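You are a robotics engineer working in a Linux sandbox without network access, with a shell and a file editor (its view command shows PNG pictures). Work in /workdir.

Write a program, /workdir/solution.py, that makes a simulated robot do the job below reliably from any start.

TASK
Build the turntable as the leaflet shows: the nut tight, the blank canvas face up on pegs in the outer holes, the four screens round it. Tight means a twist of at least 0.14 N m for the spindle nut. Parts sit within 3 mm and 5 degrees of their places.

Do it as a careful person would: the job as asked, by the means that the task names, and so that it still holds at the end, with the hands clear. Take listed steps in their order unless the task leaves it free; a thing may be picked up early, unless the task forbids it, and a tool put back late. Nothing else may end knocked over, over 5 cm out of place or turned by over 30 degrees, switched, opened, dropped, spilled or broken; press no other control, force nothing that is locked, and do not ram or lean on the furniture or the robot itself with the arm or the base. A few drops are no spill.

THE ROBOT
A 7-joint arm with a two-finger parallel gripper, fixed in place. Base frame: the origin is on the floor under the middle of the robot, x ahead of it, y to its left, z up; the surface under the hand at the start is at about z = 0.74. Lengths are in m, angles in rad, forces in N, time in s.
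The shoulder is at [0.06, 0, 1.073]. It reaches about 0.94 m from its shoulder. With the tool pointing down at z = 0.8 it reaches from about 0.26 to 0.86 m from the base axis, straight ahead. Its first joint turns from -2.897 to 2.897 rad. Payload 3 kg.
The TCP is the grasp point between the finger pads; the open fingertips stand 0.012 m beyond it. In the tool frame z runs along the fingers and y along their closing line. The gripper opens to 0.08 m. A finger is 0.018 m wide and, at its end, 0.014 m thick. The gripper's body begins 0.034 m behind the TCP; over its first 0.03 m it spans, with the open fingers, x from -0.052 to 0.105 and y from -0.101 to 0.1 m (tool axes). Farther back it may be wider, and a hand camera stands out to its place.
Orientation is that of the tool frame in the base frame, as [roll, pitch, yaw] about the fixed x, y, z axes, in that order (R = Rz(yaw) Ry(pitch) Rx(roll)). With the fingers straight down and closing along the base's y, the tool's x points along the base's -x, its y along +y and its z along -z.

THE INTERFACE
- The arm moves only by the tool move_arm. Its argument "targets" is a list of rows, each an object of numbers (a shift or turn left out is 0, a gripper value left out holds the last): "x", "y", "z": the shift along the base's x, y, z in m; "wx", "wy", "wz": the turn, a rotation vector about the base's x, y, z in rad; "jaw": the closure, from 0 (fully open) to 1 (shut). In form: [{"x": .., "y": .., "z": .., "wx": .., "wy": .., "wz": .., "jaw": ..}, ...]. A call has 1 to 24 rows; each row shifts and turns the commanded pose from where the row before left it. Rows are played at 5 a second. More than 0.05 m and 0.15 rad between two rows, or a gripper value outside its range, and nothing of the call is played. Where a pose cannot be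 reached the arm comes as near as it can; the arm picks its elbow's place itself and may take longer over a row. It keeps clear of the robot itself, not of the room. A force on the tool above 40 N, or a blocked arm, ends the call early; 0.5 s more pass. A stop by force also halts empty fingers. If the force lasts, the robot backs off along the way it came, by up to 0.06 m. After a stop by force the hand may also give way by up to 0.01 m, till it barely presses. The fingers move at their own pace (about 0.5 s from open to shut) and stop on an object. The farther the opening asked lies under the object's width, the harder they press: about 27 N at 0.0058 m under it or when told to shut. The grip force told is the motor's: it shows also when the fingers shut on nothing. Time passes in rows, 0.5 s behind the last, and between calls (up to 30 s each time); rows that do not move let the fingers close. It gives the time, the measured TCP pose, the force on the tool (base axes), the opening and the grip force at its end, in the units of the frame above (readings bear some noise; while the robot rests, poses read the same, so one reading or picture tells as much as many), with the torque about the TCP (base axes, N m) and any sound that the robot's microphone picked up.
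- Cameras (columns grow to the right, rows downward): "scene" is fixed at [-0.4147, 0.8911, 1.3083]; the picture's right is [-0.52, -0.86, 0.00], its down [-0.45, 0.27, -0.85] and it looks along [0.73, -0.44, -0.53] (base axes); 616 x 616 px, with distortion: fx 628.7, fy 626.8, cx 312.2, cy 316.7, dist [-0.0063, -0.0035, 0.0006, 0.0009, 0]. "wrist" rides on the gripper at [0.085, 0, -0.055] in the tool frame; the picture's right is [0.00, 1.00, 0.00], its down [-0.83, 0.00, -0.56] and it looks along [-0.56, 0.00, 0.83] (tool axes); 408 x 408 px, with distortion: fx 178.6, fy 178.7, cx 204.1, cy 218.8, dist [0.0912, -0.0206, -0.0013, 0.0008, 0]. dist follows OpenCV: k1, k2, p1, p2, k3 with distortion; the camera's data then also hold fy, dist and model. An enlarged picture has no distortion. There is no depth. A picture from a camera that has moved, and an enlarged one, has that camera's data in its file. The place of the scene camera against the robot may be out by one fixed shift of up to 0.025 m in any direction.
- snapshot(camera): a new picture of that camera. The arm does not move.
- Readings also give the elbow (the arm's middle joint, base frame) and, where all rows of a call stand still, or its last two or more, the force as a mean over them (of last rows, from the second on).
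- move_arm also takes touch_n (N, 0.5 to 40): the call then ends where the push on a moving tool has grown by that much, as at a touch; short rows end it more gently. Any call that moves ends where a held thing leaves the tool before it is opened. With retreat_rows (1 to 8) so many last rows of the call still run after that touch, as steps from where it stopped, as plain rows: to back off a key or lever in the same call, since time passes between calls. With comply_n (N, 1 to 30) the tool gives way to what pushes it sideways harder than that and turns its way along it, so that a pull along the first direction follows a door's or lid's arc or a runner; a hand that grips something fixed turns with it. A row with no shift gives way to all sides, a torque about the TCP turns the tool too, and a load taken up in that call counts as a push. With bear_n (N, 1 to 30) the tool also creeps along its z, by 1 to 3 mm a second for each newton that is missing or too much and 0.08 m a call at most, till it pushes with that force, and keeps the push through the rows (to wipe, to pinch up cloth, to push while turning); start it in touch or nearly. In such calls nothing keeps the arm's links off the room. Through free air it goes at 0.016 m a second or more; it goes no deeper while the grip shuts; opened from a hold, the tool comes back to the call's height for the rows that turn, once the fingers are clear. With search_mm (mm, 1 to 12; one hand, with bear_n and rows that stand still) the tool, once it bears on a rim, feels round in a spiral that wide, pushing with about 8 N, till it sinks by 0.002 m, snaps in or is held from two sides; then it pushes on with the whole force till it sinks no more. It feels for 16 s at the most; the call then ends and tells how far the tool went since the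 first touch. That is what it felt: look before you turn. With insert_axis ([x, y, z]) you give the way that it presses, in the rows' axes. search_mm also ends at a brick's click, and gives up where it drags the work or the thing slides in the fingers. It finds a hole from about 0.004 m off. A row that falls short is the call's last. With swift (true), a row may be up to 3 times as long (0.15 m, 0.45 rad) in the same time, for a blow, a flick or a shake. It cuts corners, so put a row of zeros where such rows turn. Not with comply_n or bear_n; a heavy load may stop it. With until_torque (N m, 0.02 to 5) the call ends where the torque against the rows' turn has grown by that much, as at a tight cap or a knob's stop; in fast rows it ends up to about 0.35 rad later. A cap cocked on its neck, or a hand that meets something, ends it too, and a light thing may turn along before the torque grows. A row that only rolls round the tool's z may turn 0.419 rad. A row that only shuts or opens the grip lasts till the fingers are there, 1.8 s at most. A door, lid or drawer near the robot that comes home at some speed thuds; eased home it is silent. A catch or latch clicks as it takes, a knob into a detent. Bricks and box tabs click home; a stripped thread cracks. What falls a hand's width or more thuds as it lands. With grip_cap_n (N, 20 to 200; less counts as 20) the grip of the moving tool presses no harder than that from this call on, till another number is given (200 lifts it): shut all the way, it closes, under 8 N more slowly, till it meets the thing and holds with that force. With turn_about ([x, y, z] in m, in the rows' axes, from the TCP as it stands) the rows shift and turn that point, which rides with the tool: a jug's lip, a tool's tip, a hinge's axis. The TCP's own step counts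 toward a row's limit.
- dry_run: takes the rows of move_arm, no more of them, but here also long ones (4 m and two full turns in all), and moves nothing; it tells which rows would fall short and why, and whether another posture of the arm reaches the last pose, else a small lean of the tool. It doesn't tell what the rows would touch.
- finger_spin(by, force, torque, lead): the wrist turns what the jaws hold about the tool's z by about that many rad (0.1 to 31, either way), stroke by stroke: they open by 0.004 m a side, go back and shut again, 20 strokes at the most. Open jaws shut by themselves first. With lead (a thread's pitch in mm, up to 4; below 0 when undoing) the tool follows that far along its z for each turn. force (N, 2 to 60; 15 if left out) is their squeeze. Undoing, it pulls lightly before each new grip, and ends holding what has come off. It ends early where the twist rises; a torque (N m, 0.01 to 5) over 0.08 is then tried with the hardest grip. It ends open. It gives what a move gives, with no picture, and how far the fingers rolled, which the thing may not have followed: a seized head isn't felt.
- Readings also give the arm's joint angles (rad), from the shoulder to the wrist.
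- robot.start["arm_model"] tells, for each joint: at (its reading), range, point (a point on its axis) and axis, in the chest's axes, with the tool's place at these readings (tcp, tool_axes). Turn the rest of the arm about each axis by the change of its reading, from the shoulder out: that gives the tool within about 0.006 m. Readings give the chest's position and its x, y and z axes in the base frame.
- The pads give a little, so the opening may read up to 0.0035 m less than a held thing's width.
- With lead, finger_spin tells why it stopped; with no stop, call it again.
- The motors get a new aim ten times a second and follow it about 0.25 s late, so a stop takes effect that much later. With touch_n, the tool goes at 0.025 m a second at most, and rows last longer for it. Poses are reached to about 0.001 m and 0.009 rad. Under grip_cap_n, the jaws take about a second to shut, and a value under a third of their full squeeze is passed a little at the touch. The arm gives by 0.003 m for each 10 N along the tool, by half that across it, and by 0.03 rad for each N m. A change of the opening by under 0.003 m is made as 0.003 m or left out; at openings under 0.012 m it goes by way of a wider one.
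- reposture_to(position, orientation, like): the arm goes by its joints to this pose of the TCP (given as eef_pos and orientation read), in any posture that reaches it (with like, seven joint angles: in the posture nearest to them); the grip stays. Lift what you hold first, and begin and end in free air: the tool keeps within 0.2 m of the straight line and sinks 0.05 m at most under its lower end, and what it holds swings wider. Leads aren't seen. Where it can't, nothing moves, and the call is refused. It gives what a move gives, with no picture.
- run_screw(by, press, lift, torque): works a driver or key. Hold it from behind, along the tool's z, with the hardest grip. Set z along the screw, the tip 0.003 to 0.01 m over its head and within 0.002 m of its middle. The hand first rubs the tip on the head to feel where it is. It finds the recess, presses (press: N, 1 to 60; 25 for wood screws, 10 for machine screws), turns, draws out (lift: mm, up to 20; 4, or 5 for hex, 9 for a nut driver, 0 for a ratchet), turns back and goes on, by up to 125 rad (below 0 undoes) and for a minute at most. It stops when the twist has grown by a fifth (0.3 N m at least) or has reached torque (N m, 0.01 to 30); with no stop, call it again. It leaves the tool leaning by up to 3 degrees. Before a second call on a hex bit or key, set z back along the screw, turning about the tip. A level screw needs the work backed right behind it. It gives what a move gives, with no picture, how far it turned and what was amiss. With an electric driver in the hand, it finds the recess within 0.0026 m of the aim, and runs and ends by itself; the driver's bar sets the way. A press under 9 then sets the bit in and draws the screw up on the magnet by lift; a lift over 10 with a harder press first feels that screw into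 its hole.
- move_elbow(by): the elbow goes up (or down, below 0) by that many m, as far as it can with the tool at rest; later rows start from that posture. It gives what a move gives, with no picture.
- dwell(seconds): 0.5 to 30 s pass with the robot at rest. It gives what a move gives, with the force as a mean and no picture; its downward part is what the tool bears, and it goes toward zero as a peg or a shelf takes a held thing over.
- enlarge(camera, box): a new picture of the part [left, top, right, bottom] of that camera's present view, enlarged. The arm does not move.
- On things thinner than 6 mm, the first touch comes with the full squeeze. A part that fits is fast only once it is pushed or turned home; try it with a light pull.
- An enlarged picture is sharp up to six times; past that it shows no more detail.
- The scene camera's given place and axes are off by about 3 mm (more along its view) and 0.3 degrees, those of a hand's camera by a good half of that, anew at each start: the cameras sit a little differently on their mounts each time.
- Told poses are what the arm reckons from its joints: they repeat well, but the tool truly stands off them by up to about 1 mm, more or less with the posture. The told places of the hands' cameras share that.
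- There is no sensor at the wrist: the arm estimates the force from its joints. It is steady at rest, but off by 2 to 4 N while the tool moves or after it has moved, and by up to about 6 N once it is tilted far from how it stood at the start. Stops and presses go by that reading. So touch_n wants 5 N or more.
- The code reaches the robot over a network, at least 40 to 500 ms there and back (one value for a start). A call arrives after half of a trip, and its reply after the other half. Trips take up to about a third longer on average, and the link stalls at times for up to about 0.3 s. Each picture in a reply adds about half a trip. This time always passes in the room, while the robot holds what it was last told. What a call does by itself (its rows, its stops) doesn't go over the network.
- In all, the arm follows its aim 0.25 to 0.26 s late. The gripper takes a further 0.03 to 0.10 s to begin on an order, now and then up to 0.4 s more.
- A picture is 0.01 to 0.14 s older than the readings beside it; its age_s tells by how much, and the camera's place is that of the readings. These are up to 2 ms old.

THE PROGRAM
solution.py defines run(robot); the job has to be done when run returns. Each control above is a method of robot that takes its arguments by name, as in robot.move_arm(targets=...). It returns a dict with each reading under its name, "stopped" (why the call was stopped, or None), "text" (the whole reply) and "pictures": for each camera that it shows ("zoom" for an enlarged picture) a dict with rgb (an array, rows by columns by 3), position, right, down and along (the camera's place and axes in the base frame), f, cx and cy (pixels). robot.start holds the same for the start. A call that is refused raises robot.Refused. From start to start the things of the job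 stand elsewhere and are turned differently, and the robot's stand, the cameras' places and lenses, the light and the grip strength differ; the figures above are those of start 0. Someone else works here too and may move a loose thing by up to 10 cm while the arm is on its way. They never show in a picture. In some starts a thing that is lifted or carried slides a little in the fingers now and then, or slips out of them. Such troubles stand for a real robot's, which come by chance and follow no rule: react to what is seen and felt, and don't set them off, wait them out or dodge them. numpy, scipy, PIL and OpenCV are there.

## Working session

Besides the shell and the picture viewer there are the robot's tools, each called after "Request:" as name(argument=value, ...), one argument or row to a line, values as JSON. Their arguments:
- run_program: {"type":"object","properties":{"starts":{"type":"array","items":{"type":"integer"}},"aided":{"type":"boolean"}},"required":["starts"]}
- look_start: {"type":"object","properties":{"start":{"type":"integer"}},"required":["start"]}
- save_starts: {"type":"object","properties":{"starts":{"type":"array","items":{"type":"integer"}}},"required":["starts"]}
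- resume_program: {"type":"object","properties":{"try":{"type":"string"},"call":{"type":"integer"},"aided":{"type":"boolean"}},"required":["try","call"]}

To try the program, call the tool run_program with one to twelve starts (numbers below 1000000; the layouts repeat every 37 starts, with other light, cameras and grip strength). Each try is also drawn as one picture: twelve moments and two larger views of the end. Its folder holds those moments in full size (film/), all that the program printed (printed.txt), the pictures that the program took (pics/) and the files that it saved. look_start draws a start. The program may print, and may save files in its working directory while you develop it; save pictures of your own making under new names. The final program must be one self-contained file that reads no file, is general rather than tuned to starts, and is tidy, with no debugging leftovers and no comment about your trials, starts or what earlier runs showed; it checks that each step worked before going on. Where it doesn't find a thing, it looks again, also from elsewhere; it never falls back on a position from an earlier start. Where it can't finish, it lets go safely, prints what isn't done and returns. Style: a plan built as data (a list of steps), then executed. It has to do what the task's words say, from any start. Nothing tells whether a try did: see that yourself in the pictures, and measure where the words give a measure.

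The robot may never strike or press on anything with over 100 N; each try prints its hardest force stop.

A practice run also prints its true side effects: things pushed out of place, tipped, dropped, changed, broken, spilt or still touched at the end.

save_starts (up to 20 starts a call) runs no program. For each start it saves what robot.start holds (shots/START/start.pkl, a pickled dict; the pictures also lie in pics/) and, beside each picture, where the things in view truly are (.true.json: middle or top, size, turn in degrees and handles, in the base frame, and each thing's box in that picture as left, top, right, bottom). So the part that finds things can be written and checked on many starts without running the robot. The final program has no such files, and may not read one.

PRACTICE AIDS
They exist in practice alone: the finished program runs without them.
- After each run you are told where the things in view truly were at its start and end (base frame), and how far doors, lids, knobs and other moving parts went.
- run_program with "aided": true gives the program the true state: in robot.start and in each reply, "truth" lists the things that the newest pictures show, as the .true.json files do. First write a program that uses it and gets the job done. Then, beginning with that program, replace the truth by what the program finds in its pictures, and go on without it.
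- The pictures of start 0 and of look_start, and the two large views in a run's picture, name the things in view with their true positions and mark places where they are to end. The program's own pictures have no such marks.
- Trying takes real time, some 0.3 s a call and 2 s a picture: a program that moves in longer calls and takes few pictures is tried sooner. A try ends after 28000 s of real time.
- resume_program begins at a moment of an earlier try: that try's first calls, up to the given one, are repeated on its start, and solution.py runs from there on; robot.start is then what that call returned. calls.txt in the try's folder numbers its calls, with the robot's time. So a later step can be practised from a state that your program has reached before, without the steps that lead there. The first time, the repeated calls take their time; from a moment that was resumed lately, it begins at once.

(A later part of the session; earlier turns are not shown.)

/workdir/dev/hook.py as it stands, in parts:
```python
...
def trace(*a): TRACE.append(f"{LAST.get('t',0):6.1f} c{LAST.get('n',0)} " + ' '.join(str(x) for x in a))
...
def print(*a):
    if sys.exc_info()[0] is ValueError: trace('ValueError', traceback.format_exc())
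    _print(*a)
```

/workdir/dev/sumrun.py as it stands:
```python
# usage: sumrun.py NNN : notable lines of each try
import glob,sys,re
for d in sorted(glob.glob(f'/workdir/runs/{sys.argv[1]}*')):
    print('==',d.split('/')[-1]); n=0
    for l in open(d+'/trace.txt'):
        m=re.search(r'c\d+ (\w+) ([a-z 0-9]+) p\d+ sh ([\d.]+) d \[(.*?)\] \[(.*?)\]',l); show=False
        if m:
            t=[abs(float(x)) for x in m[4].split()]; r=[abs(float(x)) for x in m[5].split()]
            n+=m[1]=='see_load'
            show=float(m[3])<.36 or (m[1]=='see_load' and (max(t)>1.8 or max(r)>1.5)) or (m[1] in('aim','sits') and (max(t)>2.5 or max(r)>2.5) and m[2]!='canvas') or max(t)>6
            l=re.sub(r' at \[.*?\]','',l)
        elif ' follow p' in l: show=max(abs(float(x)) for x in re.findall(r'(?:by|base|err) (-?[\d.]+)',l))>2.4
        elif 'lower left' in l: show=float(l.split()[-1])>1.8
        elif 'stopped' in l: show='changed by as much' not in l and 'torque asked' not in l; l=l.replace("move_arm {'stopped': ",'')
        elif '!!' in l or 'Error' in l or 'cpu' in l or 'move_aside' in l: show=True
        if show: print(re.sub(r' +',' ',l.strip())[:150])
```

Request:
run_program(
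  starts=[353,354,355,356,357,358,359,360,361,362],
)

```text
start 353: the program ran to its end; ended at 1234 s after 654 calls; force stops 0; side effects: none; picture: runs/054_start353/film.png
truly, at the start (base frame, m): turntable base middle [0.273, 0.405, 0.776], turned -45.0 degrees; slide ring middle [0.41, 0.265, 0.746], turned -64.0 degrees; hub middle [0.672, 0.39, 0.756], turned 34.0 degrees; yellow arm middle [0.456, 0.154, 0.747], turned 52.0 degrees; orange arm middle [0.65, 0.067, 0.747], turned -129.0 degrees; brass collar middle [0.509, 0.116, 0.744], turned -138.0 degrees; canvas peg middle [0.345, 0.147, 0.763], turned -21.0 degrees; canvas peg middle [0.586, 0.447, 0.763], turned -16.0 degrees; canvas peg middle [0.495, -0.003, 0.763], turned -29.0 degrees; canvas peg middle [0.71, 0.226, 0.763], turned -43.0 degrees; blank canvas middle [0.108, 0.596, 0.798], turned -45.0 degrees; splash screen middle [-0.043, 0.747, 0.799], turned 45.0 degrees; splash screen middle [-0.02, 0.725, 0.799], turned 45.0 degrees; splash screen middle [0.004, 0.701, 0.799], turned 45.0 degrees; splash screen middle [0.025, 0.68, 0.799], turned 45.0 degrees; spindle nut middle [0.528, 0.042, 0.748], turned -176.0 degrees
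truly, at the end (base frame, m): turntable base middle [0.273, 0.405, 0.776], turned -45.0 degrees; yellow arm middle [0.273, 0.405, 0.787], turned 46.0 degrees; orange arm middle [0.273, 0.405, 0.787], turned -44.0 degrees; canvas peg middle [0.33, 0.349, 0.804], turned -34.0 degrees; canvas peg middle [0.217, 0.347, 0.804], turned -45.0 degrees; canvas peg middle [0.215, 0.46, 0.804], turned 166.0 degrees; canvas peg middle [0.328, 0.463, 0.804], turned -117.0 degrees; blank canvas middle [0.273, 0.404, 0.822], turned -134.0 degrees; splash screen middle [0.185, 0.317, 0.807], turned 135.0 degrees; splash screen middle [0.36, 0.317, 0.807], turned 45.0 degrees; splash screen middle [0.361, 0.492, 0.807], turned -45.0 degrees; splash screen middle [0.186, 0.493, 0.807], turned 45.0 degrees; leaflet middle [0.437, 0.748, 0.873], turned -44.0 degrees
yellow arm in the hub: the yellow arm is not where it was

start 354: the program ran to its end; ended at 1056 s after 670 calls; force stops 0; side effects: none; picture: runs/054_start354/film.png
truly, at the start (base frame, m): turntable base middle [0.382, 0.532, 0.776], turned -47.0 degrees; slide ring middle [0.621, 0.048, 0.746], turned -22.0 degrees; hub middle [0.51, 0.376, 0.756], turned -58.0 degrees; yellow arm middle [0.509, 0.239, 0.747], turned 47.0 degrees; orange arm middle [0.708, 0.212, 0.747], turned -31.0 degrees; brass collar middle [0.498, 0.14, 0.744], turned 5.0 degrees; canvas peg middle [0.282, 0.341, 0.763], turned -81.0 degrees; canvas peg middle [0.4, 0.299, 0.763], turned -178.0 degrees; canvas peg middle [0.645, 0.507, 0.763], turned 139.0 degrees; canvas peg middle [0.561, 0.127, 0.763], turned -168.0 degrees; blank canvas middle [0.179, 0.667, 0.798], turned -45.0 degrees; splash screen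 middle [0.028, 0.818, 0.799], turned 45.0 degrees; splash screen middle [0.05, 0.795, 0.799], turned 45.0 degrees; splash screen middle [0.074, 0.771, 0.799], turned 45.0 degrees; splash screen middle [0.095, 0.75, 0.799], turned 45.0 degrees; spindle nut middle [0.571, 0.201, 0.748], turned -9.0 degrees
truly, at the end (base frame, m): turntable base middle [0.382, 0.532, 0.776], turned -47.0 degrees; yellow arm middle [0.382, 0.532, 0.787], turned 43.0 degrees; orange arm middle [0.382, 0.531, 0.787], turned 133.0 degrees; canvas peg middle [0.324, 0.477, 0.804], turned -68.0 degrees; canvas peg middle [0.44, 0.587, 0.804], turned 150.0 degrees; canvas peg middle [0.328, 0.59, 0.804], turned 152.0 degrees; canvas peg middle [0.436, 0.472, 0.804], turned -110.0 degrees; blank canvas middle [0.383, 0.531, 0.822], turned -137.0 degrees; splash screen middle [0.472, 0.617, 0.807], turned 133.0 degrees; splash screen middle [0.291, 0.448, 0.807], turned 133.0 degrees; splash screen middle [0.468, 0.442, 0.807], turned 43.0 degrees; splash screen middle [0.298, 0.622, 0.807], turned 43.0 degrees; leaflet middle [0.54, 0.755, 0.873], turned -45.0 degrees
slide ring on the spindle: the slide ring is not where it was

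start 355: the program ran to its end; ended at 974 s after 620 calls; force stops 0; side effects: none; picture: runs/054_start355/film.png
truly, at the start (base frame, m): turntable base middle [0.386, 0.441, 0.776], turned -41.0 degrees; slide ring middle [0.447, 0.131, 0.746], turned 10.0 degrees; hub middle [0.523, 0.262, 0.756], turned -9.0 degrees; yellow arm middle [0.823, 0.301, 0.747], turned -14.0 degrees; orange arm middle [0.578, 0.079, 0.747], turned 28.0 degrees; brass collar middle [0.616, -0.018, 0.744], turned 127.0 degrees; canvas peg middle [0.383, 0.179, 0.763], turned -5.0 degrees; canvas peg middle [0.63, 0.301, 0.772], turned -45.0 degrees; canvas peg middle [0.667, 0.168, 0.752], turned 136.0 degrees; canvas peg middle [0.81, 0.162, 0.763], turned -110.0 degrees; blank canvas middle [0.179, 0.596, 0.798], turned -45.0 degrees; splash screen middle [0.028, 0.747, 0.799], turned 45.0 degrees; splash screen middle [0.05, 0.725, 0.799], turned 45.0 degrees; splash screen middle [0.074, 0.701, 0.799], turned 45.0 degrees; splash screen middle [0.095, 0.68, 0.799], turned 45.0 degrees; spindle nut middle [0.732, 0.113, 0.748], turned -25.0 degrees
truly, at the end (base frame, m): turntable base middle [0.386, 0.441, 0.776], turned -41.0 degrees; yellow arm middle [0.386, 0.441, 0.787], turned 51.0 degrees; orange arm middle [0.386, 0.441, 0.787], turned 142.0 degrees; canvas peg middle [0.436, 0.503, 0.804], turned -89.0 degrees; canvas peg middle [0.335, 0.378, 0.804], turned 7.0 degrees; canvas peg middle [0.449, 0.391, 0.804], turned 84.0 degrees; canvas peg middle [0.323, 0.491, 0.804], turned -103.0 degrees; blank canvas middle [0.386, 0.44, 0.822], turned -128.0 degrees; splash screen middle [0.306, 0.346, 0.807], turned -41.0 degrees; splash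 screen middle [0.48, 0.36, 0.807], turned 49.0 degrees; splash screen middle [0.291, 0.522, 0.807], turned 49.0 degrees; splash screen middle [0.467, 0.535, 0.807], turned -41.0 degrees; leaflet middle [0.614, 0.647, 0.873], turned -42.0 degrees

start 356: the program ran to its end; ended at 1140 s after 675 calls; force stops 0; side effects: none; picture: runs/054_start356/film.png
truly, at the start (base frame, m): turntable base middle [0.553, 0.2, 0.776], turned -90.0 degrees; slide ring middle [0.517, -0.023, 0.746], turned -147.0 degrees; hub middle [0.598, 0.0, 0.756], turned 103.0 degrees; yellow arm middle [0.491, -0.134, 0.747], turned -3.0 degrees; orange arm middle [0.507, -0.262, 0.747], turned -42.0 degrees; brass collar middle [0.394, -0.04, 0.744], turned -173.0 degrees; canvas peg middle [0.734, 0.066, 0.763], turned 68.0 degrees; canvas peg middle [0.751, -0.042, 0.763], turned 171.0 degrees; canvas peg middle [0.703, -0.073, 0.763], turned 20.0 degrees; canvas peg middle [0.747, -0.174, 0.763], turned -125.0 degrees; blank canvas middle [0.548, 0.445, 0.798], turned -90.0 degrees; splash screen middle [0.548, 0.659, 0.799], turned 0.0 degrees; splash screen middle [0.548, 0.627, 0.799], turned 0.0 degrees; splash screen middle [0.548, 0.593, 0.799], turned 0.0 degrees; splash screen middle [0.548, 0.563, 0.799], turned 0.0 degrees; spindle nut middle [0.743, -0.292, 0.748], turned 136.0 degrees
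truly, at the end (base frame, m): turntable base middle [0.553, 0.2, 0.776], turned -90.0 degrees; slide ring middle [0.553, 0.2, 0.76], turned -135.0 degrees; hub middle [0.553, 0.2, 0.782], turned 90.0 degrees; yellow arm middle [0.553, 0.2, 0.787], turned 0.0 degrees; orange arm middle [0.553, 0.2, 0.787], turned 90.0 degrees; canvas peg middle [0.552, 0.28, 0.804], turned -172.0 degrees; canvas peg middle [0.553, 0.12, 0.804], turned -69.0 degrees; canvas peg middle [0.633, 0.201, 0.804], turned 34.0 degrees; canvas peg middle [0.473, 0.2, 0.804], turned -95.0 degrees; blank canvas middle [0.552, 0.2, 0.822], turned -180.0 degrees; splash screen middle [0.429, 0.201, 0.807], turned 90.0 degrees; splash screen middle [0.553, 0.076, 0.807], turned 0.0 degrees; splash screen middle [0.553, 0.324, 0.807], turned 0.0 degrees; splash screen middle [0.677, 0.201, 0.807], turned 90.0 degrees; leaflet middle [0.904, 0.137, 0.873], turned -85.0 degrees
collar on the cross: the collar is not where it was

start 357: the program ran to its end; ended at 1067 s after 704 calls; force stops 0; side effects: none; picture: runs/054_start357/film.png
truly, at the start (base frame, m): turntable base middle [0.51, 0.006, 0.776], turned -89.0 degrees; slide ring middle [0.348, -0.179, 0.746], turned -72.0 degrees; hub middle [0.439, -0.242, 0.756], turned -90.0 degrees; yellow arm middle [0.465, -0.343, 0.747], turned 2.0 degrees; orange arm middle [0.435, -0.419, 0.747], turned 175.0 degrees; brass collar middle [0.528, -0.23, 0.744], turned -89.0 degrees; canvas peg middle [0.494, -0.177, 0.763], turned -124.0 degrees; canvas peg middle [0.357, -0.291, 0.763], turned 0.0 degrees; canvas peg middle [0.78, -0.335, 0.763], turned -89.0 degrees; canvas peg middle [0.602, -0.482, 0.763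], turned 173.0 degrees; blank canvas middle [0.498, 0.245, 0.798], turned -90.0 degrees; splash screen middle [0.498, 0.459, 0.799], turned 0.0 degrees; splash screen middle [0.498, 0.427, 0.799], turned 0.0 degrees; splash screen middle [0.498, 0.393, 0.799], turned 0.0 degrees; splash screen middle [0.498, 0.363, 0.799], turned 0.0 degrees; spindle nut middle [0.363, -0.48, 0.748], turned -84.0 degrees
truly, at the end (base frame, m): turntable base middle [0.51, 0.006, 0.776], turned -89.0 degrees; yellow arm middle [0.511, 0.006, 0.787], turned 1.0 degrees; orange arm middle [0.511, 0.006, 0.787], turned -89.0 degrees; canvas peg middle [0.591, 0.008, 0.804], turned -153.0 degrees; canvas peg middle [0.512, -0.074, 0.804], turned 167.0 degrees; canvas peg middle [0.431, 0.005, 0.804], turned -36.0 degrees; canvas peg middle [0.509, 0.086, 0.804], turned -66.0 degrees; blank canvas middle [0.511, 0.006, 0.822], turned -178.0 degrees; splash screen middle [0.387, 0.005, 0.807], turned 91.0 degrees; splash screen middle [0.512, -0.118, 0.807], turned 1.0 degrees; splash screen middle [0.509, 0.129, 0.807], turned 1.0 degrees; splash screen middle [0.634, 0.007, 0.807], turned -89.0 degrees; leaflet middle [0.806, 0.126, 0.873], turned -86.0 degrees
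peg 3 in an outer hole: a move ended early: the held thing left the tool; the commanded pose is now the measured one

start 358: the program ran to its end; ended at 1234 s after 889 calls; force stops 0; side effects: none; picture: runs/054_start358/film.png
truly, at the start (base frame, m): turntable base middle [0.285, 0.497, 0.776], turned -45.0 degrees; slide ring middle [0.184, 0.35, 0.746], turned -42.0 degrees; hub middle [0.448, 0.351, 0.756], turned 154.0 degrees; yellow arm middle [0.375, 0.216, 0.747], turned -82.0 degrees; orange arm middle [0.576, 0.245, 0.747], turned 127.0 degrees; brass collar middle [0.512, 0.067, 0.744], turned -16.0 degrees; canvas peg middle [0.608, 0.458, 0.763], turned -89.0 degrees; canvas peg middle [0.658, 0.44, 0.763], turned -136.0 degrees; canvas peg middle [0.598, 0.333, 0.772], turned -45.0 degrees; canvas peg middle [0.58, 0.284, 0.752], turned 7.0 degrees; blank canvas middle [0.108, 0.667, 0.798], turned -45.0 degrees; splash screen middle [-0.043, 0.818, 0.799], turned 45.0 degrees; splash screen middle [-0.02, 0.795, 0.799], turned 45.0 degrees; splash screen middle [0.004, 0.771, 0.799], turned 45.0 degrees; splash screen middle [0.025, 0.75, 0.799], turned 45.0 degrees; spindle nut middle [0.474, 0.145, 0.748], turned -30.0 degrees
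truly, at the end (base frame, m): turntable base middle [0.285, 0.497, 0.776], turned -45.0 degrees; slide ring middle [0.285, 0.497, 0.76], turned -31.0 degrees; hub middle [0.285, 0.497, 0.782], turned 134.0 degrees; yellow arm middle [0.285, 0.497, 0.787], turned -46.0 degrees; orange arm middle [0.285, 0.497, 0.787], turned 44.0 degrees; canvas peg middle [0.23, 0.554, 0.804], turned 15.0 degrees; canvas peg middle [0.343, 0.553, 0.804], turned -122.0 degrees; canvas peg middle [0.341, 0.439, 0.804], turned 90.0 degrees; canvas peg middle [0.228, 0.442, 0.804], turned 95.0 degrees; blank canvas middle [0.286, 0.497, 0.822], turned -136.0 degrees; splash screen middle [0.197, 0.409, 0.807], turned 135.0 degrees; splash screen middle [0.373, 0.585, 0.807], turned 135.0 degrees; splash screen middle [0.198, 0.585, 0.807], turned 45.0 degrees; splash screen middle [0.373, 0.41, 0.807], turned 45.0 degrees; leaflet middle [0.452, 0.789, 0.873], turned -33.0 degrees
peg 1 in an outer hole: there is no room for the fingers at the peg 4
peg 2 in an outer hole: the peg 2 is not where it was
peg 2 in an outer hole: a move ended early: the held thing left the tool; the commanded pose is now the measured one
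screen 4 in its slots: the screen 4 slid in the fingers

start 359: the program ran to its end; ended at 1010 s after 626 calls; force stops 0; side effects: none; picture: runs/054_start359/film.png
truly, at the start (base frame, m): turntable base middle [0.391, 0.462, 0.776], turned -45.0 degrees; slide ring middle [0.438, 0.23, 0.746], turned 105.0 degrees; hub middle [0.671, 0.027, 0.756], turned 22.0 degrees; yellow arm middle [0.553, 0.248, 0.747], turned 48.0 degrees; orange arm middle [0.618, 0.147, 0.747], turned 61.0 degrees; brass collar middle [0.468, 0.145, 0.744], turned 77.0 degrees; canvas peg middle [0.509, 0.303, 0.763], turned 129.0 degrees; canvas peg middle [0.665, 0.336, 0.772], turned -45.0 degrees; canvas peg middle [0.697, 0.424, 0.763], turned -113.0 degrees; canvas peg middle [0.804, 0.289, 0.763], turned 173.0 degrees; blank canvas middle [0.214, 0.631, 0.798], turned -45.0 degrees; splash screen middle [0.063, 0.783, 0.799], turned 45.0 degrees; splash screen middle [0.086, 0.76, 0.799], turned 45.0 degrees; splash screen middle [0.11, 0.736, 0.799], turned 45.0 degrees; splash screen middle [0.131, 0.715, 0.799], turned 45.0 degrees; spindle nut middle [0.806, 0.204, 0.748], turned 17.0 degrees
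truly, at the end (base frame, m): turntable base middle [0.391, 0.462, 0.776], turned -45.0 degrees; slide ring middle [0.391, 0.462, 0.76], turned -14.0 degrees; hub middle [0.391, 0.462, 0.782], turned 137.0 degrees; yellow arm middle [0.391, 0.462, 0.787], turned 46.0 degrees; orange arm middle [0.391, 0.461, 0.787], turned 137.0 degrees; canvas peg middle [0.335, 0.404, 0.804], turned -170.0 degrees; canvas peg middle [0.446, 0.52, 0.804], turned 2.0 degrees; canvas peg middle [0.449, 0.407, 0.804], turned -108.0 degrees; canvas peg middle [0.332, 0.516, 0.804], turned -51.0 degrees; blank canvas middle [0.391, 0.461, 0.822], turned -133.0 degrees; splash screen middle [0.303, 0.374, 0.807], turned 135.0 degrees; splash screen middle [0.479, 0.375, 0.807], turned 45.0 degrees; splash screen middle [0.303, 0.55, 0.807], turned 45.0 degrees; splash screen middle [0.479, 0.55, 0.807], turned 135.0 degrees; leaflet middle [0.586, 0.694, 0.873], turned -41.0 degrees

start 360: the program ran to its end; ended at 962 s after 609 calls; force stops 0; side effects: none; picture: runs/054_start360/film.png
truly, at the start (base frame, m): turntable base middle [0.374, 0.389, 0.776], turned -45.0 degrees; slide ring middle [0.461, 0.166, 0.746], turned -31.0 degrees; hub middle [0.763, 0.085, 0.756], turned -117.0 degrees; yellow arm middle [0.683, 0.317, 0.747], turned -38.0 degrees; orange arm middle [0.582, 0.18, 0.747], turned 147.0 degrees; brass collar middle [0.869, 0.188, 0.744], turned 153.0 degrees; canvas peg middle [0.432, 0.177, 0.763], turned 53.0 degrees; canvas peg middle [0.528, 0.12, 0.763], turned -118.0 degrees; canvas peg middle [0.654, 0.205, 0.752], turned -111.0 degrees; canvas peg middle [0.564, -0.017, 0.763], turned -154.0 degrees; blank canvas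 middle [0.214, 0.561, 0.798], turned -45.0 degrees; splash screen middle [0.063, 0.712, 0.799], turned 45.0 degrees; splash screen middle [0.086, 0.689, 0.799], turned 45.0 degrees; splash screen middle [0.11, 0.665, 0.799], turned 45.0 degrees; splash screen middle [0.131, 0.644, 0.799], turned 45.0 degrees; spindle nut middle [0.648, 0.005, 0.748], turned -179.0 degrees
truly, at the end (base frame, m): turntable base middle [0.374, 0.389, 0.776], turned -45.0 degrees; yellow arm middle [0.374, 0.389, 0.787], turned 45.0 degrees; orange arm middle [0.374, 0.389, 0.787], turned 135.0 degrees; canvas peg middle [0.317, 0.445, 0.804], turned 84.0 degrees; canvas peg middle [0.317, 0.333, 0.804], turned -87.0 degrees; canvas peg middle [0.43, 0.332, 0.804], turned 115.0 degrees; canvas peg middle [0.429, 0.446, 0.804], turned -124.0 degrees; blank canvas middle [0.374, 0.389, 0.822], turned -134.0 degrees; splash screen middle [0.286, 0.302, 0.807], turned 135.0 degrees; splash screen middle [0.462, 0.303, 0.807], turned 45.0 degrees; splash screen middle [0.461, 0.477, 0.807], turned -45.0 degrees; splash screen middle [0.285, 0.476, 0.807], turned 45.0 degrees; leaflet middle [0.629, 0.615, 0.873], turned -46.0 degrees

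start 361: the program ran to its end; ended at 920 s after 621 calls; force stops 0; side effects: none; picture: runs/054_start361/film.png
truly, at the start (base frame, m): turntable base middle [0.323, 0.474, 0.776], turned -42.0 degrees; slide ring middle [0.635, 0.463, 0.746], turned 96.0 degrees; hub middle [0.674, 0.181, 0.756], turned 6.0 degrees; yellow arm middle [0.479, 0.318, 0.747], turned 42.0 degrees; orange arm middle [0.549, 0.207, 0.747], turned 32.0 degrees; brass collar middle [0.587, 0.15, 0.744], turned 111.0 degrees; canvas peg middle [0.551, 0.524, 0.763], turned -30.0 degrees; canvas peg middle [0.556, 0.304, 0.763], turned 37.0 degrees; canvas peg middle [0.668, 0.333, 0.772], turned -45.0 degrees; canvas peg middle [0.793, 0.386, 0.763], turned 85.0 degrees; blank canvas middle [0.179, 0.667, 0.798], turned -45.0 degrees; splash screen middle [0.028, 0.818, 0.799], turned 45.0 degrees; splash screen middle [0.05, 0.795, 0.799], turned 45.0 degrees; splash screen middle [0.074, 0.771, 0.799], turned 45.0 degrees; splash screen middle [0.095, 0.75, 0.799], turned 45.0 degrees; spindle nut middle [0.611, 0.027, 0.748], turned -101.0 degrees
truly, at the end (base frame, m): turntable base middle [0.323, 0.474, 0.776], turned -42.0 degrees; yellow arm middle [0.322, 0.474, 0.787], turned 49.0 degrees; orange arm middle [0.323, 0.474, 0.787], turned 139.0 degrees; canvas peg middle [0.375, 0.534, 0.804], turned 3.0 degrees; canvas peg middle [0.27, 0.413, 0.804], turned 26.0 degrees; canvas peg middle [0.383, 0.421, 0.804], turned 94.0 degrees; canvas peg middle [0.262, 0.526, 0.804], turned -151.0 degrees; blank canvas middle [0.324, 0.474, 0.822], turned -130.0 degrees; splash screen middle [0.24, 0.382, 0.807], turned 138.0 degrees; splash screen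 middle [0.405, 0.567, 0.807], turned 138.0 degrees; splash screen middle [0.417, 0.392, 0.807], turned 48.0 degrees; splash screen middle [0.231, 0.557, 0.807], turned 49.0 degrees; leaflet middle [0.603, 0.741, 0.873], turned -44.0 degrees

start 362: the program ran to its end; ended at 1084 s after 689 calls; force stops 0; side effects: none; picture: runs/054_start362/film.png
truly, at the start (base frame, m): turntable base middle [0.302, 0.427, 0.776], turned 44.0 degrees; slide ring middle [0.381, 0.218, 0.746], turned 19.0 degrees; hub middle [0.472, 0.281, 0.756], turned 83.0 degrees; yellow arm middle [0.51, 0.199, 0.747], turned 46.0 degrees; orange arm middle [0.59, 0.092, 0.747], turned 152.0 degrees; brass collar middle [0.677, 0.113, 0.744], turned 112.0 degrees; canvas peg middle [0.522, 0.394, 0.763], turned 84.0 degrees; canvas peg middle [0.595, 0.336, 0.772], turned -45.0 degrees; canvas peg middle [0.69, 0.33, 0.752], turned -40.0 degrees; canvas peg middle [0.735, 0.291, 0.763], turned -135.0 degrees; blank canvas middle [0.144, 0.631, 0.798], turned -45.0 degrees; splash screen middle [-0.008, 0.783, 0.799], turned 45.0 degrees; splash screen middle [0.015, 0.76, 0.799], turned 45.0 degrees; splash screen middle [0.039, 0.736, 0.799], turned 45.0 degrees; splash screen middle [0.06, 0.715, 0.799], turned 45.0 degrees; spindle nut middle [0.638, 0.171, 0.748], turned 126.0 degrees
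truly, at the end (base frame, m): turntable base middle [0.302, 0.427, 0.776], turned 44.0 degrees; slide ring middle [0.302, 0.427, 0.76], turned -90.0 degrees; hub middle [0.302, 0.427, 0.782], turned 42.0 degrees; yellow arm middle [0.302, 0.427, 0.787], turned 132.0 degrees; orange arm middle [0.302, 0.427, 0.787], turned 42.0 degrees; canvas peg middle [0.361, 0.48, 0.804], turned 141.0 degrees; canvas peg middle [0.248, 0.486, 0.804], turned 90.0 degrees; canvas peg middle [0.355, 0.367, 0.804], turned 61.0 degrees; canvas peg middle [0.242, 0.374, 0.804], turned -109.0 degrees; blank canvas middle [0.302, 0.428, 0.822], turned -139.0 degrees; splash screen middle [0.213, 0.341, 0.807], turned 134.0 degrees; splash screen middle [0.391, 0.513, 0.807], turned 134.0 degrees; splash screen middle [0.388, 0.338, 0.807], turned 44.0 degrees; splash screen middle [0.217, 0.516, 0.807], turned 44.0 degrees; leaflet middle [0.539, 0.687, 0.873], turned -57.0 degrees
collar on the cross: a move ended early: stopped in row 3: the held thing left the tool; the commanded pose is now the measured one
```

```bash
cd /workdir && python dev/sumrun.py 054 | grep -v "see_load canvas\| cpu "
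```

```text
== 054_start353
182.0 c115 sight yellow arm p52 sh 0.09 d [-1.1 -0.3 -0. ] [ 0. -0. -0.2]
182.0 c115 sight yellow arm p52 sh 0.15 d [-0.2 5.1 0. ] [ 0. -0. 3.6]
182.0 c115 !! take the yellow arm is not where it was
461.4 c291 lower left 2.0
1231.0 c651 sits screen 1 p216 sh 0.87 d [ 2.6 -2.2 0. ] [-1.2 -0.9 0.1]
== 054_start354
68.6 c53 sight slide ring p34 sh 0.08 d [ 0. -0.1 0. ] [ 0. -0. -0.]
68.6 c53 sight slide ring p34 sh 0.09 d [ 0.7 -2.1 -0. ] [0. 0. 0.]
68.6 c53 !! take the slide ring is not where it was
372.1 c289 lower left 2.0
== 054_start355
219.4 c178 lower left 15.8
== 054_start356
251.2 c179 lower left 13.6
255.1 c180 'stopped in row 3: it sank and bears again, or is held from t', 'the tool went since the first touch': [0.0001, 0.0004, -0.0136]} tcp [0.55
271.9 c190 sight collar p68 sh 0.04 d [ 0.2 -0.2 0. ] [-0. -0. -0.]
271.9 c190 sight collar p68 sh 0.04 d [ 0.5 -2.5 -0. ] [-0. 0. -0.]
271.9 c190 !! take the collar is not where it was
== 054_start357
193.1 c163 see_load orange arm p63 sh 0.75 d [-0.1 -0. 0.3] [-0. 2.5 -0.1]
235.8 c199 lower left 3.1
241.2 c200 'stopped in row 3: it sank and bears again, or is held from t', 'the tool went since the first touch': [-0.0001, -0.001, -0.0002]} tcp [0.5
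246.6 c205 see_load collar p76 sh 0.78 d [0.2 0. 2.5] [ 0.2 0.4 -0. ]
292.4 c245 lower left 2.7
308.6 c246 'stopped in row 3: it sank and bears again, or is held from t', 'the tool went since the first touch': [0.0002, 0.0003, 0.0003]} tcp [0.512
318.8 c257 lower left 3.2
324.8 c258 'stopped in row 3: it sank and bears again, or is held from t', 'the tool went since the first touch': [-0.0005, -0.0001, 0.0003]} tcp [0.5
609.8 c336 sight peg 3 p114 sh 0.15 d [-0.5 0.1 0. ] [0. 0. 0.]
627.2 c350 reposture_to {'stopped': 'the held thing left the tool; the commanded pose is now the ', 'heard': 'thud'} tcp [ 0.7905 -0.2296 0.9675] F [1
627.2 c350 !! travel a move ended early: the held thing left the tool; the commanded pose is now the measured one
722.5 c420 see_load peg 4 p149 sh 0.83 d [-1.1 -0. 1.3] [-0. 1.7 -0.2]
1066.2 c702 sits screen 2 p225 sh 0.79 d [ 0.5 -3.2 0.5] [-0.6 0.4 0.2]
== 054_start358
189.1 c162 see_load orange arm p61 sh 0.55 d [-0.3 -0. 1.6] [-0. 3.7 -0.1]
220.6 c185 check_neighbours nut p67 sh 0.33 d [-0.9 0.4 -0.1] [-0. 0. 0.]
220.6 c185 check_neighbours nut p67 sh 0.32 d [-1.4 0.7 -0.2] [-0. 0. -0.]
253.7 c214 check_neighbours peg 4 p76 sh 0.18 d [ 0.2 -0. 0. ] [-0. 0. 2.7]
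253.7 c214 check_neighbours peg 4 p76 sh 0.30 d [ 1.3 -5.8 -0. ] [-0. 0. -1.6]
253.7 c215 sight nut p77 sh 0.35 d [-0.3 0.1 -0. ] [-0. 0. 0.]
253.7 c215 sight nut p77 sh 0.35 d [-0.3 0.1 -0. ] [-0. 0. 0.]
450.8 c258 sight peg 4 p90 sh 0.29 d [-1.1 -0.1 -0. ] [ 0. -0. 1.2]
452.5 c260 !! take there is no room for the fingers at the peg 4
576.0 c344 sight peg 2 p132 sh 0.07 d [0.1 0.1 0. ] [ 0. -0. -0.]
576.0 c344 sight peg 2 p132 sh 0.06 d [-1.7 1.7 0.1] [-0. 0. -0.]
576.0 c344 !! take the peg 2 is not where it was
663.0 c408 reposture_to {'stopped': 'the held thing left the tool; the commanded pose is now the ', 'heard': 'thud'} tcp [0.5201 0.4948 0.8674] F [-2.
663.0 c408 !! travel a move ended early: the held thing left the tool; the commanded pose is now the measured one
1014.1 c683 sight rack p249 sh 0.34 d [0.1 0.6 0.6] [ 0. -0. 0.2]
1142.3 c795 see_load screen 4 p281 sh 0.65 d [-1.1 0. 19.7] [ 0. 2.8 -0.1]
1147.7 c799 !! take the screen 4 slid in the fingers
1233.5 c887 sits screen 2 p323 sh 0.70 d [ 3. -1.2 -0.2] [-0.3 -0.7 -0.2]
== 054_start359
825.0 c485 sight rack p146 sh 0.33 d [-0.1 0.6 0.4] [0. 0. 0.2]
== 054_start360
92.4 c71 see_load slide ring p38 sh 0.58 d [ 1.2 0.2 -0.9] [ 0.3 -2.6 0.2]
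217.4 c168 lower left 13.3
221.1 c169 'stopped in row 3: it sank and bears again, or is held from t', 'the tool went since the first touch': [-0.0001, 0.0006, -0.007]} tcp [0.40
795.6 c474 see_load screen 1 p147 sh 0.85 d [ 1.8 0.1 -2.2] [-0.1 0.7 0.1]
813.1 c487 lower left 1.9
838.1 c509 see_load screen 2 p157 sh 0.88 d [ 1.7 0.1 -2. ] [-0.1 0.8 0.1]
881.1 c543 see_load screen 3 p167 sh 0.78 d [ 0.5 0.2 -2.5] [ 0.1 -0.6 -0.1]
902.2 c558 lower left 2.6
== 054_start361
170.2 c143 see_load yellow arm p54 sh 0.70 d [0.1 0. 0.8] [-0.1 4.7 0.1]
872.2 c578 sits screen 3 p173 sh 0.72 d [ 0.8 2.6 -0.6] [ 1. -0.4 0.1]
== 054_start362
249.1 c187 check_neighbours nut p68 sh 0.34 d [-0.4 0.3 -0.1] [-0. -0. 0.]
249.1 c187 check_neighbours nut p68 sh 0.33 d [-0.5 0.3 -0.2] [-0. 0. 0.]
261.8 c197 'stopped in row 3: the held thing left the tool; the commande'} tcp [0.677 0.1134 0.8138] F [0.5, -0.1, -2.4] w 0.0101
261.8 c197 !! travel a move ended early: stopped in row 3: the held thing left the tool; the commanded pose is now the measured one
695.9 c399 follow p145 by -0.5 off base -2.5 err 0.0
744.3 c429 follow p153 by 0.0 off base -2.8 err 0.0
817.7 c483 follow p168 by 0.0 off base -2.5 err 0.0
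1082.1 c686 sits screen 1 p219 sh 0.79 d [ 2.7 -1.8 0.5] [-1. -1.4 -0.3]
```

```bash
cd /workdir && grep -n -B7 -A12 "lower left 15.8" runs/054_start355/trace.txt | cut -c1-230; echo; grep -n -B7 -A42 "lower left 3.1" runs/054_start357/trace.txt | grep -v "check_neigh\| sight" | cut -c1-260
```

```text
75- 210.9 c171 see_load orange arm p63 sh 0.69 d [ 0.1 -0.   0. ] [ 0.3 -0.  -0. ] at [0.3471 0.3949 0.8517] 
76- 210.9 c172 follow p64 by 0.5 off base 0.5 err 0.0
77- 210.9 c172 aim yellow arm p64 sh 0.80 d [ 1.2 -0.4  0. ] [ 0.  -0.  -0.4] at [0.387  0.4418 0.78  ] 
78- 210.9 c172 aim yellow arm p64 sh 0.80 d [ 1.2 -0.5  0. ] [ 0.  -0.  -0.4] at [0.387  0.4418 0.78  ] 
79- 213.8 c174 see_load orange arm p65 sh 0.70 d [0.1 0.  0. ] [ 0.1 -0.   0. ] at [0.3875 0.4411 0.8222] 
80- 213.8 c175 aim yellow arm p66 sh 0.82 d [-0.1  0.   0.2] [ 0. -0. -0.] at [0.3869 0.4417 0.7802] 
81- 219.4 c178     move_arm {'stopped': 'stopped in row 7: the force on the tool changed by as much a'} tcp [0.4182 0.4145 0.8105] F [-1.1, 0.0, -1.1] w 0.0233
82: 219.4 c178 lower left 15.8
83- 238.0 c179     move_arm {'the tool went since the first touch': [-0.0003, -0.0003, -0.0006]} tcp [0.4182 0.4145 0.7941] F [-0.4, 1.7, 6.4] w 0.0233
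84- 244.6 c185 sits orange arm p67 sh 0.76 d [-1.3 -0.5  0. ] [ 0.1 -0.2  1.7] at [0.3859 0.4408 0.78  ] 
85- 254.7 c189 check_neighbours nut p68 sh 0.59 d [-0.7 -0.3  0.2] [ 0. -0. -0.] at [0.7312 0.1131 0.7402] 
86- 254.7 c189 check_neighbours nut p68 sh 0.59 d [-0.7 -0.3  0.2] [ 0. -0. -0.] at [0.7312 0.113  0.7402] 
87- 254.7 c190 sight collar p69 sh 0.73 d [-0.4  0.1 -0.7] [ 0.  0. -0.] at [ 0.6162 -0.018   0.7393] 
88- 254.7 c190 sight collar p69 sh 0.73 d [-0.5  0.1 -0.7] [ 0.  0. -0.] at [ 0.6162 -0.018   0.7393] 
89- 256.6 c192 sight collar p70 sh 0.69 d [ 0.3  0.2 -0.3] [ 0.  0. -0.] at [ 0.6165 -0.0178  0.7397] 
90- 256.6 c192 sight collar p70 sh 0.68 d [ 0.3  0.2 -0.3] [ 0.  0. -0.] at [ 0.6165 -0.0178  0.7397] 
91- 256.6 c192 sight collar p70 sh 0.61 d [-0.8 -0.1  0.6] [0. 0. 0.] at [ 0.6157 -0.0178  0.7406] 
92- 263.4 c198 see_load collar p71 sh 0.77 d [-0.8  0.  -0. ] [-0.2  0.3  0. ] at [ 0.6165 -0.0178  0.7704] 
93- 263.4 c198 take collar lean 0 cost 0.3 w 0.0269 F 37.2
94- 270.8 c202 see_load collar p72 sh 0.77 d [-0.1 -0.   0.1] [0. 0. 0.] at [0.3405 0.4796 0.8515] 

104- 223.4 c189 take collar lean 0 cost 0.3 w 0.0265 F 24.3
105- 229.0 c193 see_load collar p72 sh 0.77 d [-0.  0. -0.] [ 0.1  0.  -0. ] at [0.5093 0.0651 0.8515] 
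106- 229.0 c194 aim spindle p73 sh 0.64 d [-0.3 -0.2  0.1] [ 0. -0. -0.] at [0.5107 0.0053 0.7401] 
107- 229.0 c194 aim spindle p73 sh 0.64 d [-0.3 -0.2  0.1] [ 0. -0. -0.] at [0.5107 0.0053 0.7401] 
108- 231.6 c196 see_load collar p74 sh 0.79 d [ 0. -0. -0.] [ 0.  0. -0.] at [0.5111 0.0048 0.8215] 
109- 231.6 c197 aim spindle p75 sh 0.60 d [ 0.1 -0.1 -0.1] [ 0. -0.  0.] at [0.5109 0.0052 0.7399] 
110- 235.8 c199     move_arm {'stopped': 'stopped in row 7: the force on the tool changed by as much a'} tcp [0.511  0.0059 0.8115] F [-1.3, -1.5, 0.4] w 0.0264
111: 235.8 c199 lower left 3.1
112- 241.2 c200     move_arm {'stopped': 'stopped in row 3: it sank and bears again, or is held from t', 'the tool went since the first touch': [-0.0001, -0.001, -0.0002]} tcp [0.511  0.0047 0.8112] F [0.1, -0.1, 0.3] w 0.0264
113- 246.6 c205 see_load collar p76 sh 0.78 d [0.2 0.  2.5] [ 0.2  0.4 -0. ] at [0.5096 0.0652 0.849 ] 
114- 246.6 c206 aim spindle p77 sh 0.64 d [-0.2 -0.1  0.1] [ 0. -0. -0.] at [0.5107 0.0051 0.7401] 
115- 246.6 c206 aim spindle p77 sh 0.64 d [-0.2 -0.1  0.1] [ 0. -0. -0.] at [0.5107 0.0051 0.7401] 
116- 249.1 c208 see_load collar p78 sh 0.77 d [ 0.  0. -0.] [ 0. -0.  0.] at [0.5108 0.0057 0.8216] 
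117- 249.1 c209 aim spindle p79 sh 0.63 d [-0.5  0.3  0.7] [ 0. -0. -0.] at [0.5102 0.0055 0.7407] 
118- 256.4 c214 lower left 0.2
119- 261.5 c219 sits collar p80 sh 0.57 d [-0.8  0.2  1.7] [ 0.2 -0.2 -0. ] at [0.5094 0.0057 0.7957] 
125- 278.8 c234 see_load nut p83 sh 0.65 d [ 1.2 -0.1 -1.3] [-0.2 -0.3  0. ] at [ 0.3626 -0.4799  0.7705] 
126- 278.8 c234 take nut lean 0 cost 0.2 w 0.0287 F 23.9
127- 285.4 c238 see_load nut p84 sh 0.66 d [0.3 0.1 0.2] [-0.2 -1.4  0. ] at [0.4947 0.0636 0.8512] 
128- 285.4 c239 aim spindle p85 sh 0.62 d [ 0.7 -0.1  0.1] [0. 0. 0.] at [0.5109 0.0054 0.7401] 
129- 285.4 c239 aim spindle p85 sh 0.62 d [ 0.7 -0.1  0.1] [ 0. -0.  0.] at [0.511  0.0054 0.7401] 
130- 289.3 c242 see_load nut p86 sh 0.67 d [0.  0.  0.1] [ 0.1  0.  -0. ] at [0.5107 0.0056 0.8218] 
131- 289.3 c243 aim spindle p87 sh 0.56 d [ 0.2 -0.1 -0.1] [-0. -0.  0.] at [0.5112 0.0054 0.7399] 
132- 292.4 c245     move_arm {'stopped': 'stopped in row 2: the force on the tool changed by as much a'} tcp [0.5119 0.0058 0.8282] F [-0.5, -1.4, 0.4] w 0.0286
133- 292.4 c245 lower left 2.7
134- 308.6 c246     move_arm {'stopped': 'stopped in row 3: it sank and bears again, or is held from t', 'the tool went since the first touch': [0.0002, 0.0003, 0.0003]} tcp [0.5121 0.0061 0.8286] F [-1.8, -0.1, 0.0] w 0.0286
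135- 313.7 c251 see_load nut p88 sh 0.64 d [0.3 0.  1.1] [-0.  -0.8 -0. ] at [0.4934 0.063  0.8498] 
136- 313.7 c252 aim spindle p89 sh 0.64 d [-0.2 -0.1  0.1] [ 0. -0.  0.] at [0.511  0.0052 0.7401] 
137- 313.7 c252 aim spindle p89 sh 0.63 d [-0.2 -0.1  0.1] [0. 0. 0.] at [0.5109 0.0052 0.7401] 
138- 315.9 c254 see_load nut p90 sh 0.70 d [ 0. -0.  0.] [ 0.  0. -0.] at [0.5111 0.0053 0.8221] 
139- 315.9 c255 aim spindle p91 sh 0.60 d [-0.1  0.1  0.2] [ 0. -0. -0.] at [0.5108 0.0053 0.7402] 
140- 318.8 c257     move_arm {'stopped': 'stopped in row 2: the force on the tool changed by as much a'} tcp [0.5125 0.0059 0.8298] F [-0.9, -1.4, -0.4] w 0.0286
141- 318.8 c257 lower left 3.2
142- 324.8 c258     move_arm {'stopped': 'stopped in row 3: it sank and bears again, or is held from t', 'the tool went since the first touch': [-0.0005, -0.0001, 0.0003]} tcp [0.5123 0.0058 0.8282] F [-0.1, -0.6, -0.6] w 0.0286
143- 387.5 c259     finger_spin {'fingers rolled': 18.5, 'strokes': 7} tcp [0.5111 0.0057 0.8255] F [-0.2, -0.6, 0.0] w 0.0447
144- 447.9 c260     finger_spin {'fingers rolled': 15.708, 'strokes': 6} tcp [0.5104 0.0055 0.823 ] F [-0.8, -0.8, 0.1] w 0.0447
145- 480.2 c261     finger_spin {'stopped': 'the twist at the wrist rose to the torque asked for', 'fingers rolled': 3.211, 'strokes': 4} tcp [0.511  0.0055 0.8218] F [-1.1, -1.4, 0.3] w 0.0445
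146- 481.3 c263 sits nut p92 sh 0.53 d [-0.5  0.1  0.7] [-0.  -0.2  0. ] at [0.5103 0.0054 0.8047] 
147- 483.6 c269 measure_base base p96 sh 0.80 d [0.  0.3 0.3] [ 0. -0.  0.] at [0.5109 0.0056 0.7403] 
148- 483.6 c269 measure_base base p96 sh 0.80 d [0.  0.3 0.3] [ 0. -0.  0.] at [0.5109 0.0056 0.7403] 
149- 483.6 c269 measure_base base p96 sh 0.80 d [-0.  -0.   0.3] [ 0. -0.  0.] at [0.5109 0.0056 0.7403] 
```

```bash
cd /workdir && cat > dev/lefts.py <<'EOF'
import glob,re,sys,collections,numpy as np
R=collections.defaultdict(list)
for f in sorted(glob.glob('runs/0*/trace.txt')):
    if int(f[5:8])<int(sys.argv[1]): continue
    name=None; aimed=False; first=False
    for l in open(f):
        m=re.search(r'c\d+ take ([a-z ]+?)( \d)? lean',l)
        if m: name=m[1]; first=True; aimed=False
        if 'take_canvas w' in l: name='canvas'; first=True
        if re.search(r'c\d+ aim ',l): aimed=True
        if 'lower left' in l and first and aimed: R[name].append(float(l.split()[-1])); first=False
for n,v in R.items():
    v=np.sort(v); print(n,len(v),np.percentile(v,[0,10,50,75,90]).round(1),v[-14:])
EOF
python dev/lefts.py 34
```

```text
slide ring 59 [-1.  -0.6  0.1  0.3  0.5] [0.3 0.3 0.3 0.4 0.4 0.4 0.4 0.5 0.5 0.5 0.6 0.6 0.6 0.8]
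hub 59 [-0.3  0.1  0.4  0.6  0.8] [ 0.6  0.7  0.7  0.7  0.8  0.8  0.8  0.8  0.9  0.9  1.   1.2  1.6 31. ]
yellow arm 58 [-0.7 -0.3  0.2  0.4  9.6] [ 0.4  0.5  0.5  0.6  0.6  0.6  0.8  4.2 22.3 22.9 22.9 23.1 23.4 23.5]
orange arm 58 [-0.5 -0.2  0.4  6.8 13.4] [ 6.9  6.9  7.   7.1  7.1  7.2  7.5 13.3 13.6 14.9 15.8 15.8 16.9 17.4]
collar 57 [-0.7 -0.5  0.   0.2  0.5] [0.2 0.3 0.3 0.3 0.3 0.4 0.5 0.5 0.5 0.5 0.6 0.8 0.9 3.1]
nut 57 [0.3 0.8 1.2 1.7 2. ] [1.7 1.7 1.7 1.7 1.7 1.7 1.9 2.  2.  2.3 2.6 2.7 2.7 3. ]
peg 228 [-2.2 -1.5 -1.  -0.8 -0.5] [-0.4 -0.4 -0.4 -0.4 -0.4 -0.3 -0.3 -0.3 -0.3 -0.2 -0.2 -0.2 -0.1 -0.1]
canvas 54 [-0.9 -0.5 -0.   0.2  0.5] [0.2 0.2 0.3 0.3 0.3 0.4 0.4 0.4 0.5 0.6 0.7 0.7 0.7 1.2]
screen 204 [-2.4 -0.3 -0.   0.3  0.5] [1.4 1.4 1.4 1.9 2.3 2.4 2.4 2.6 2.6 2.7 2.8 3.  3.  3.1]
```

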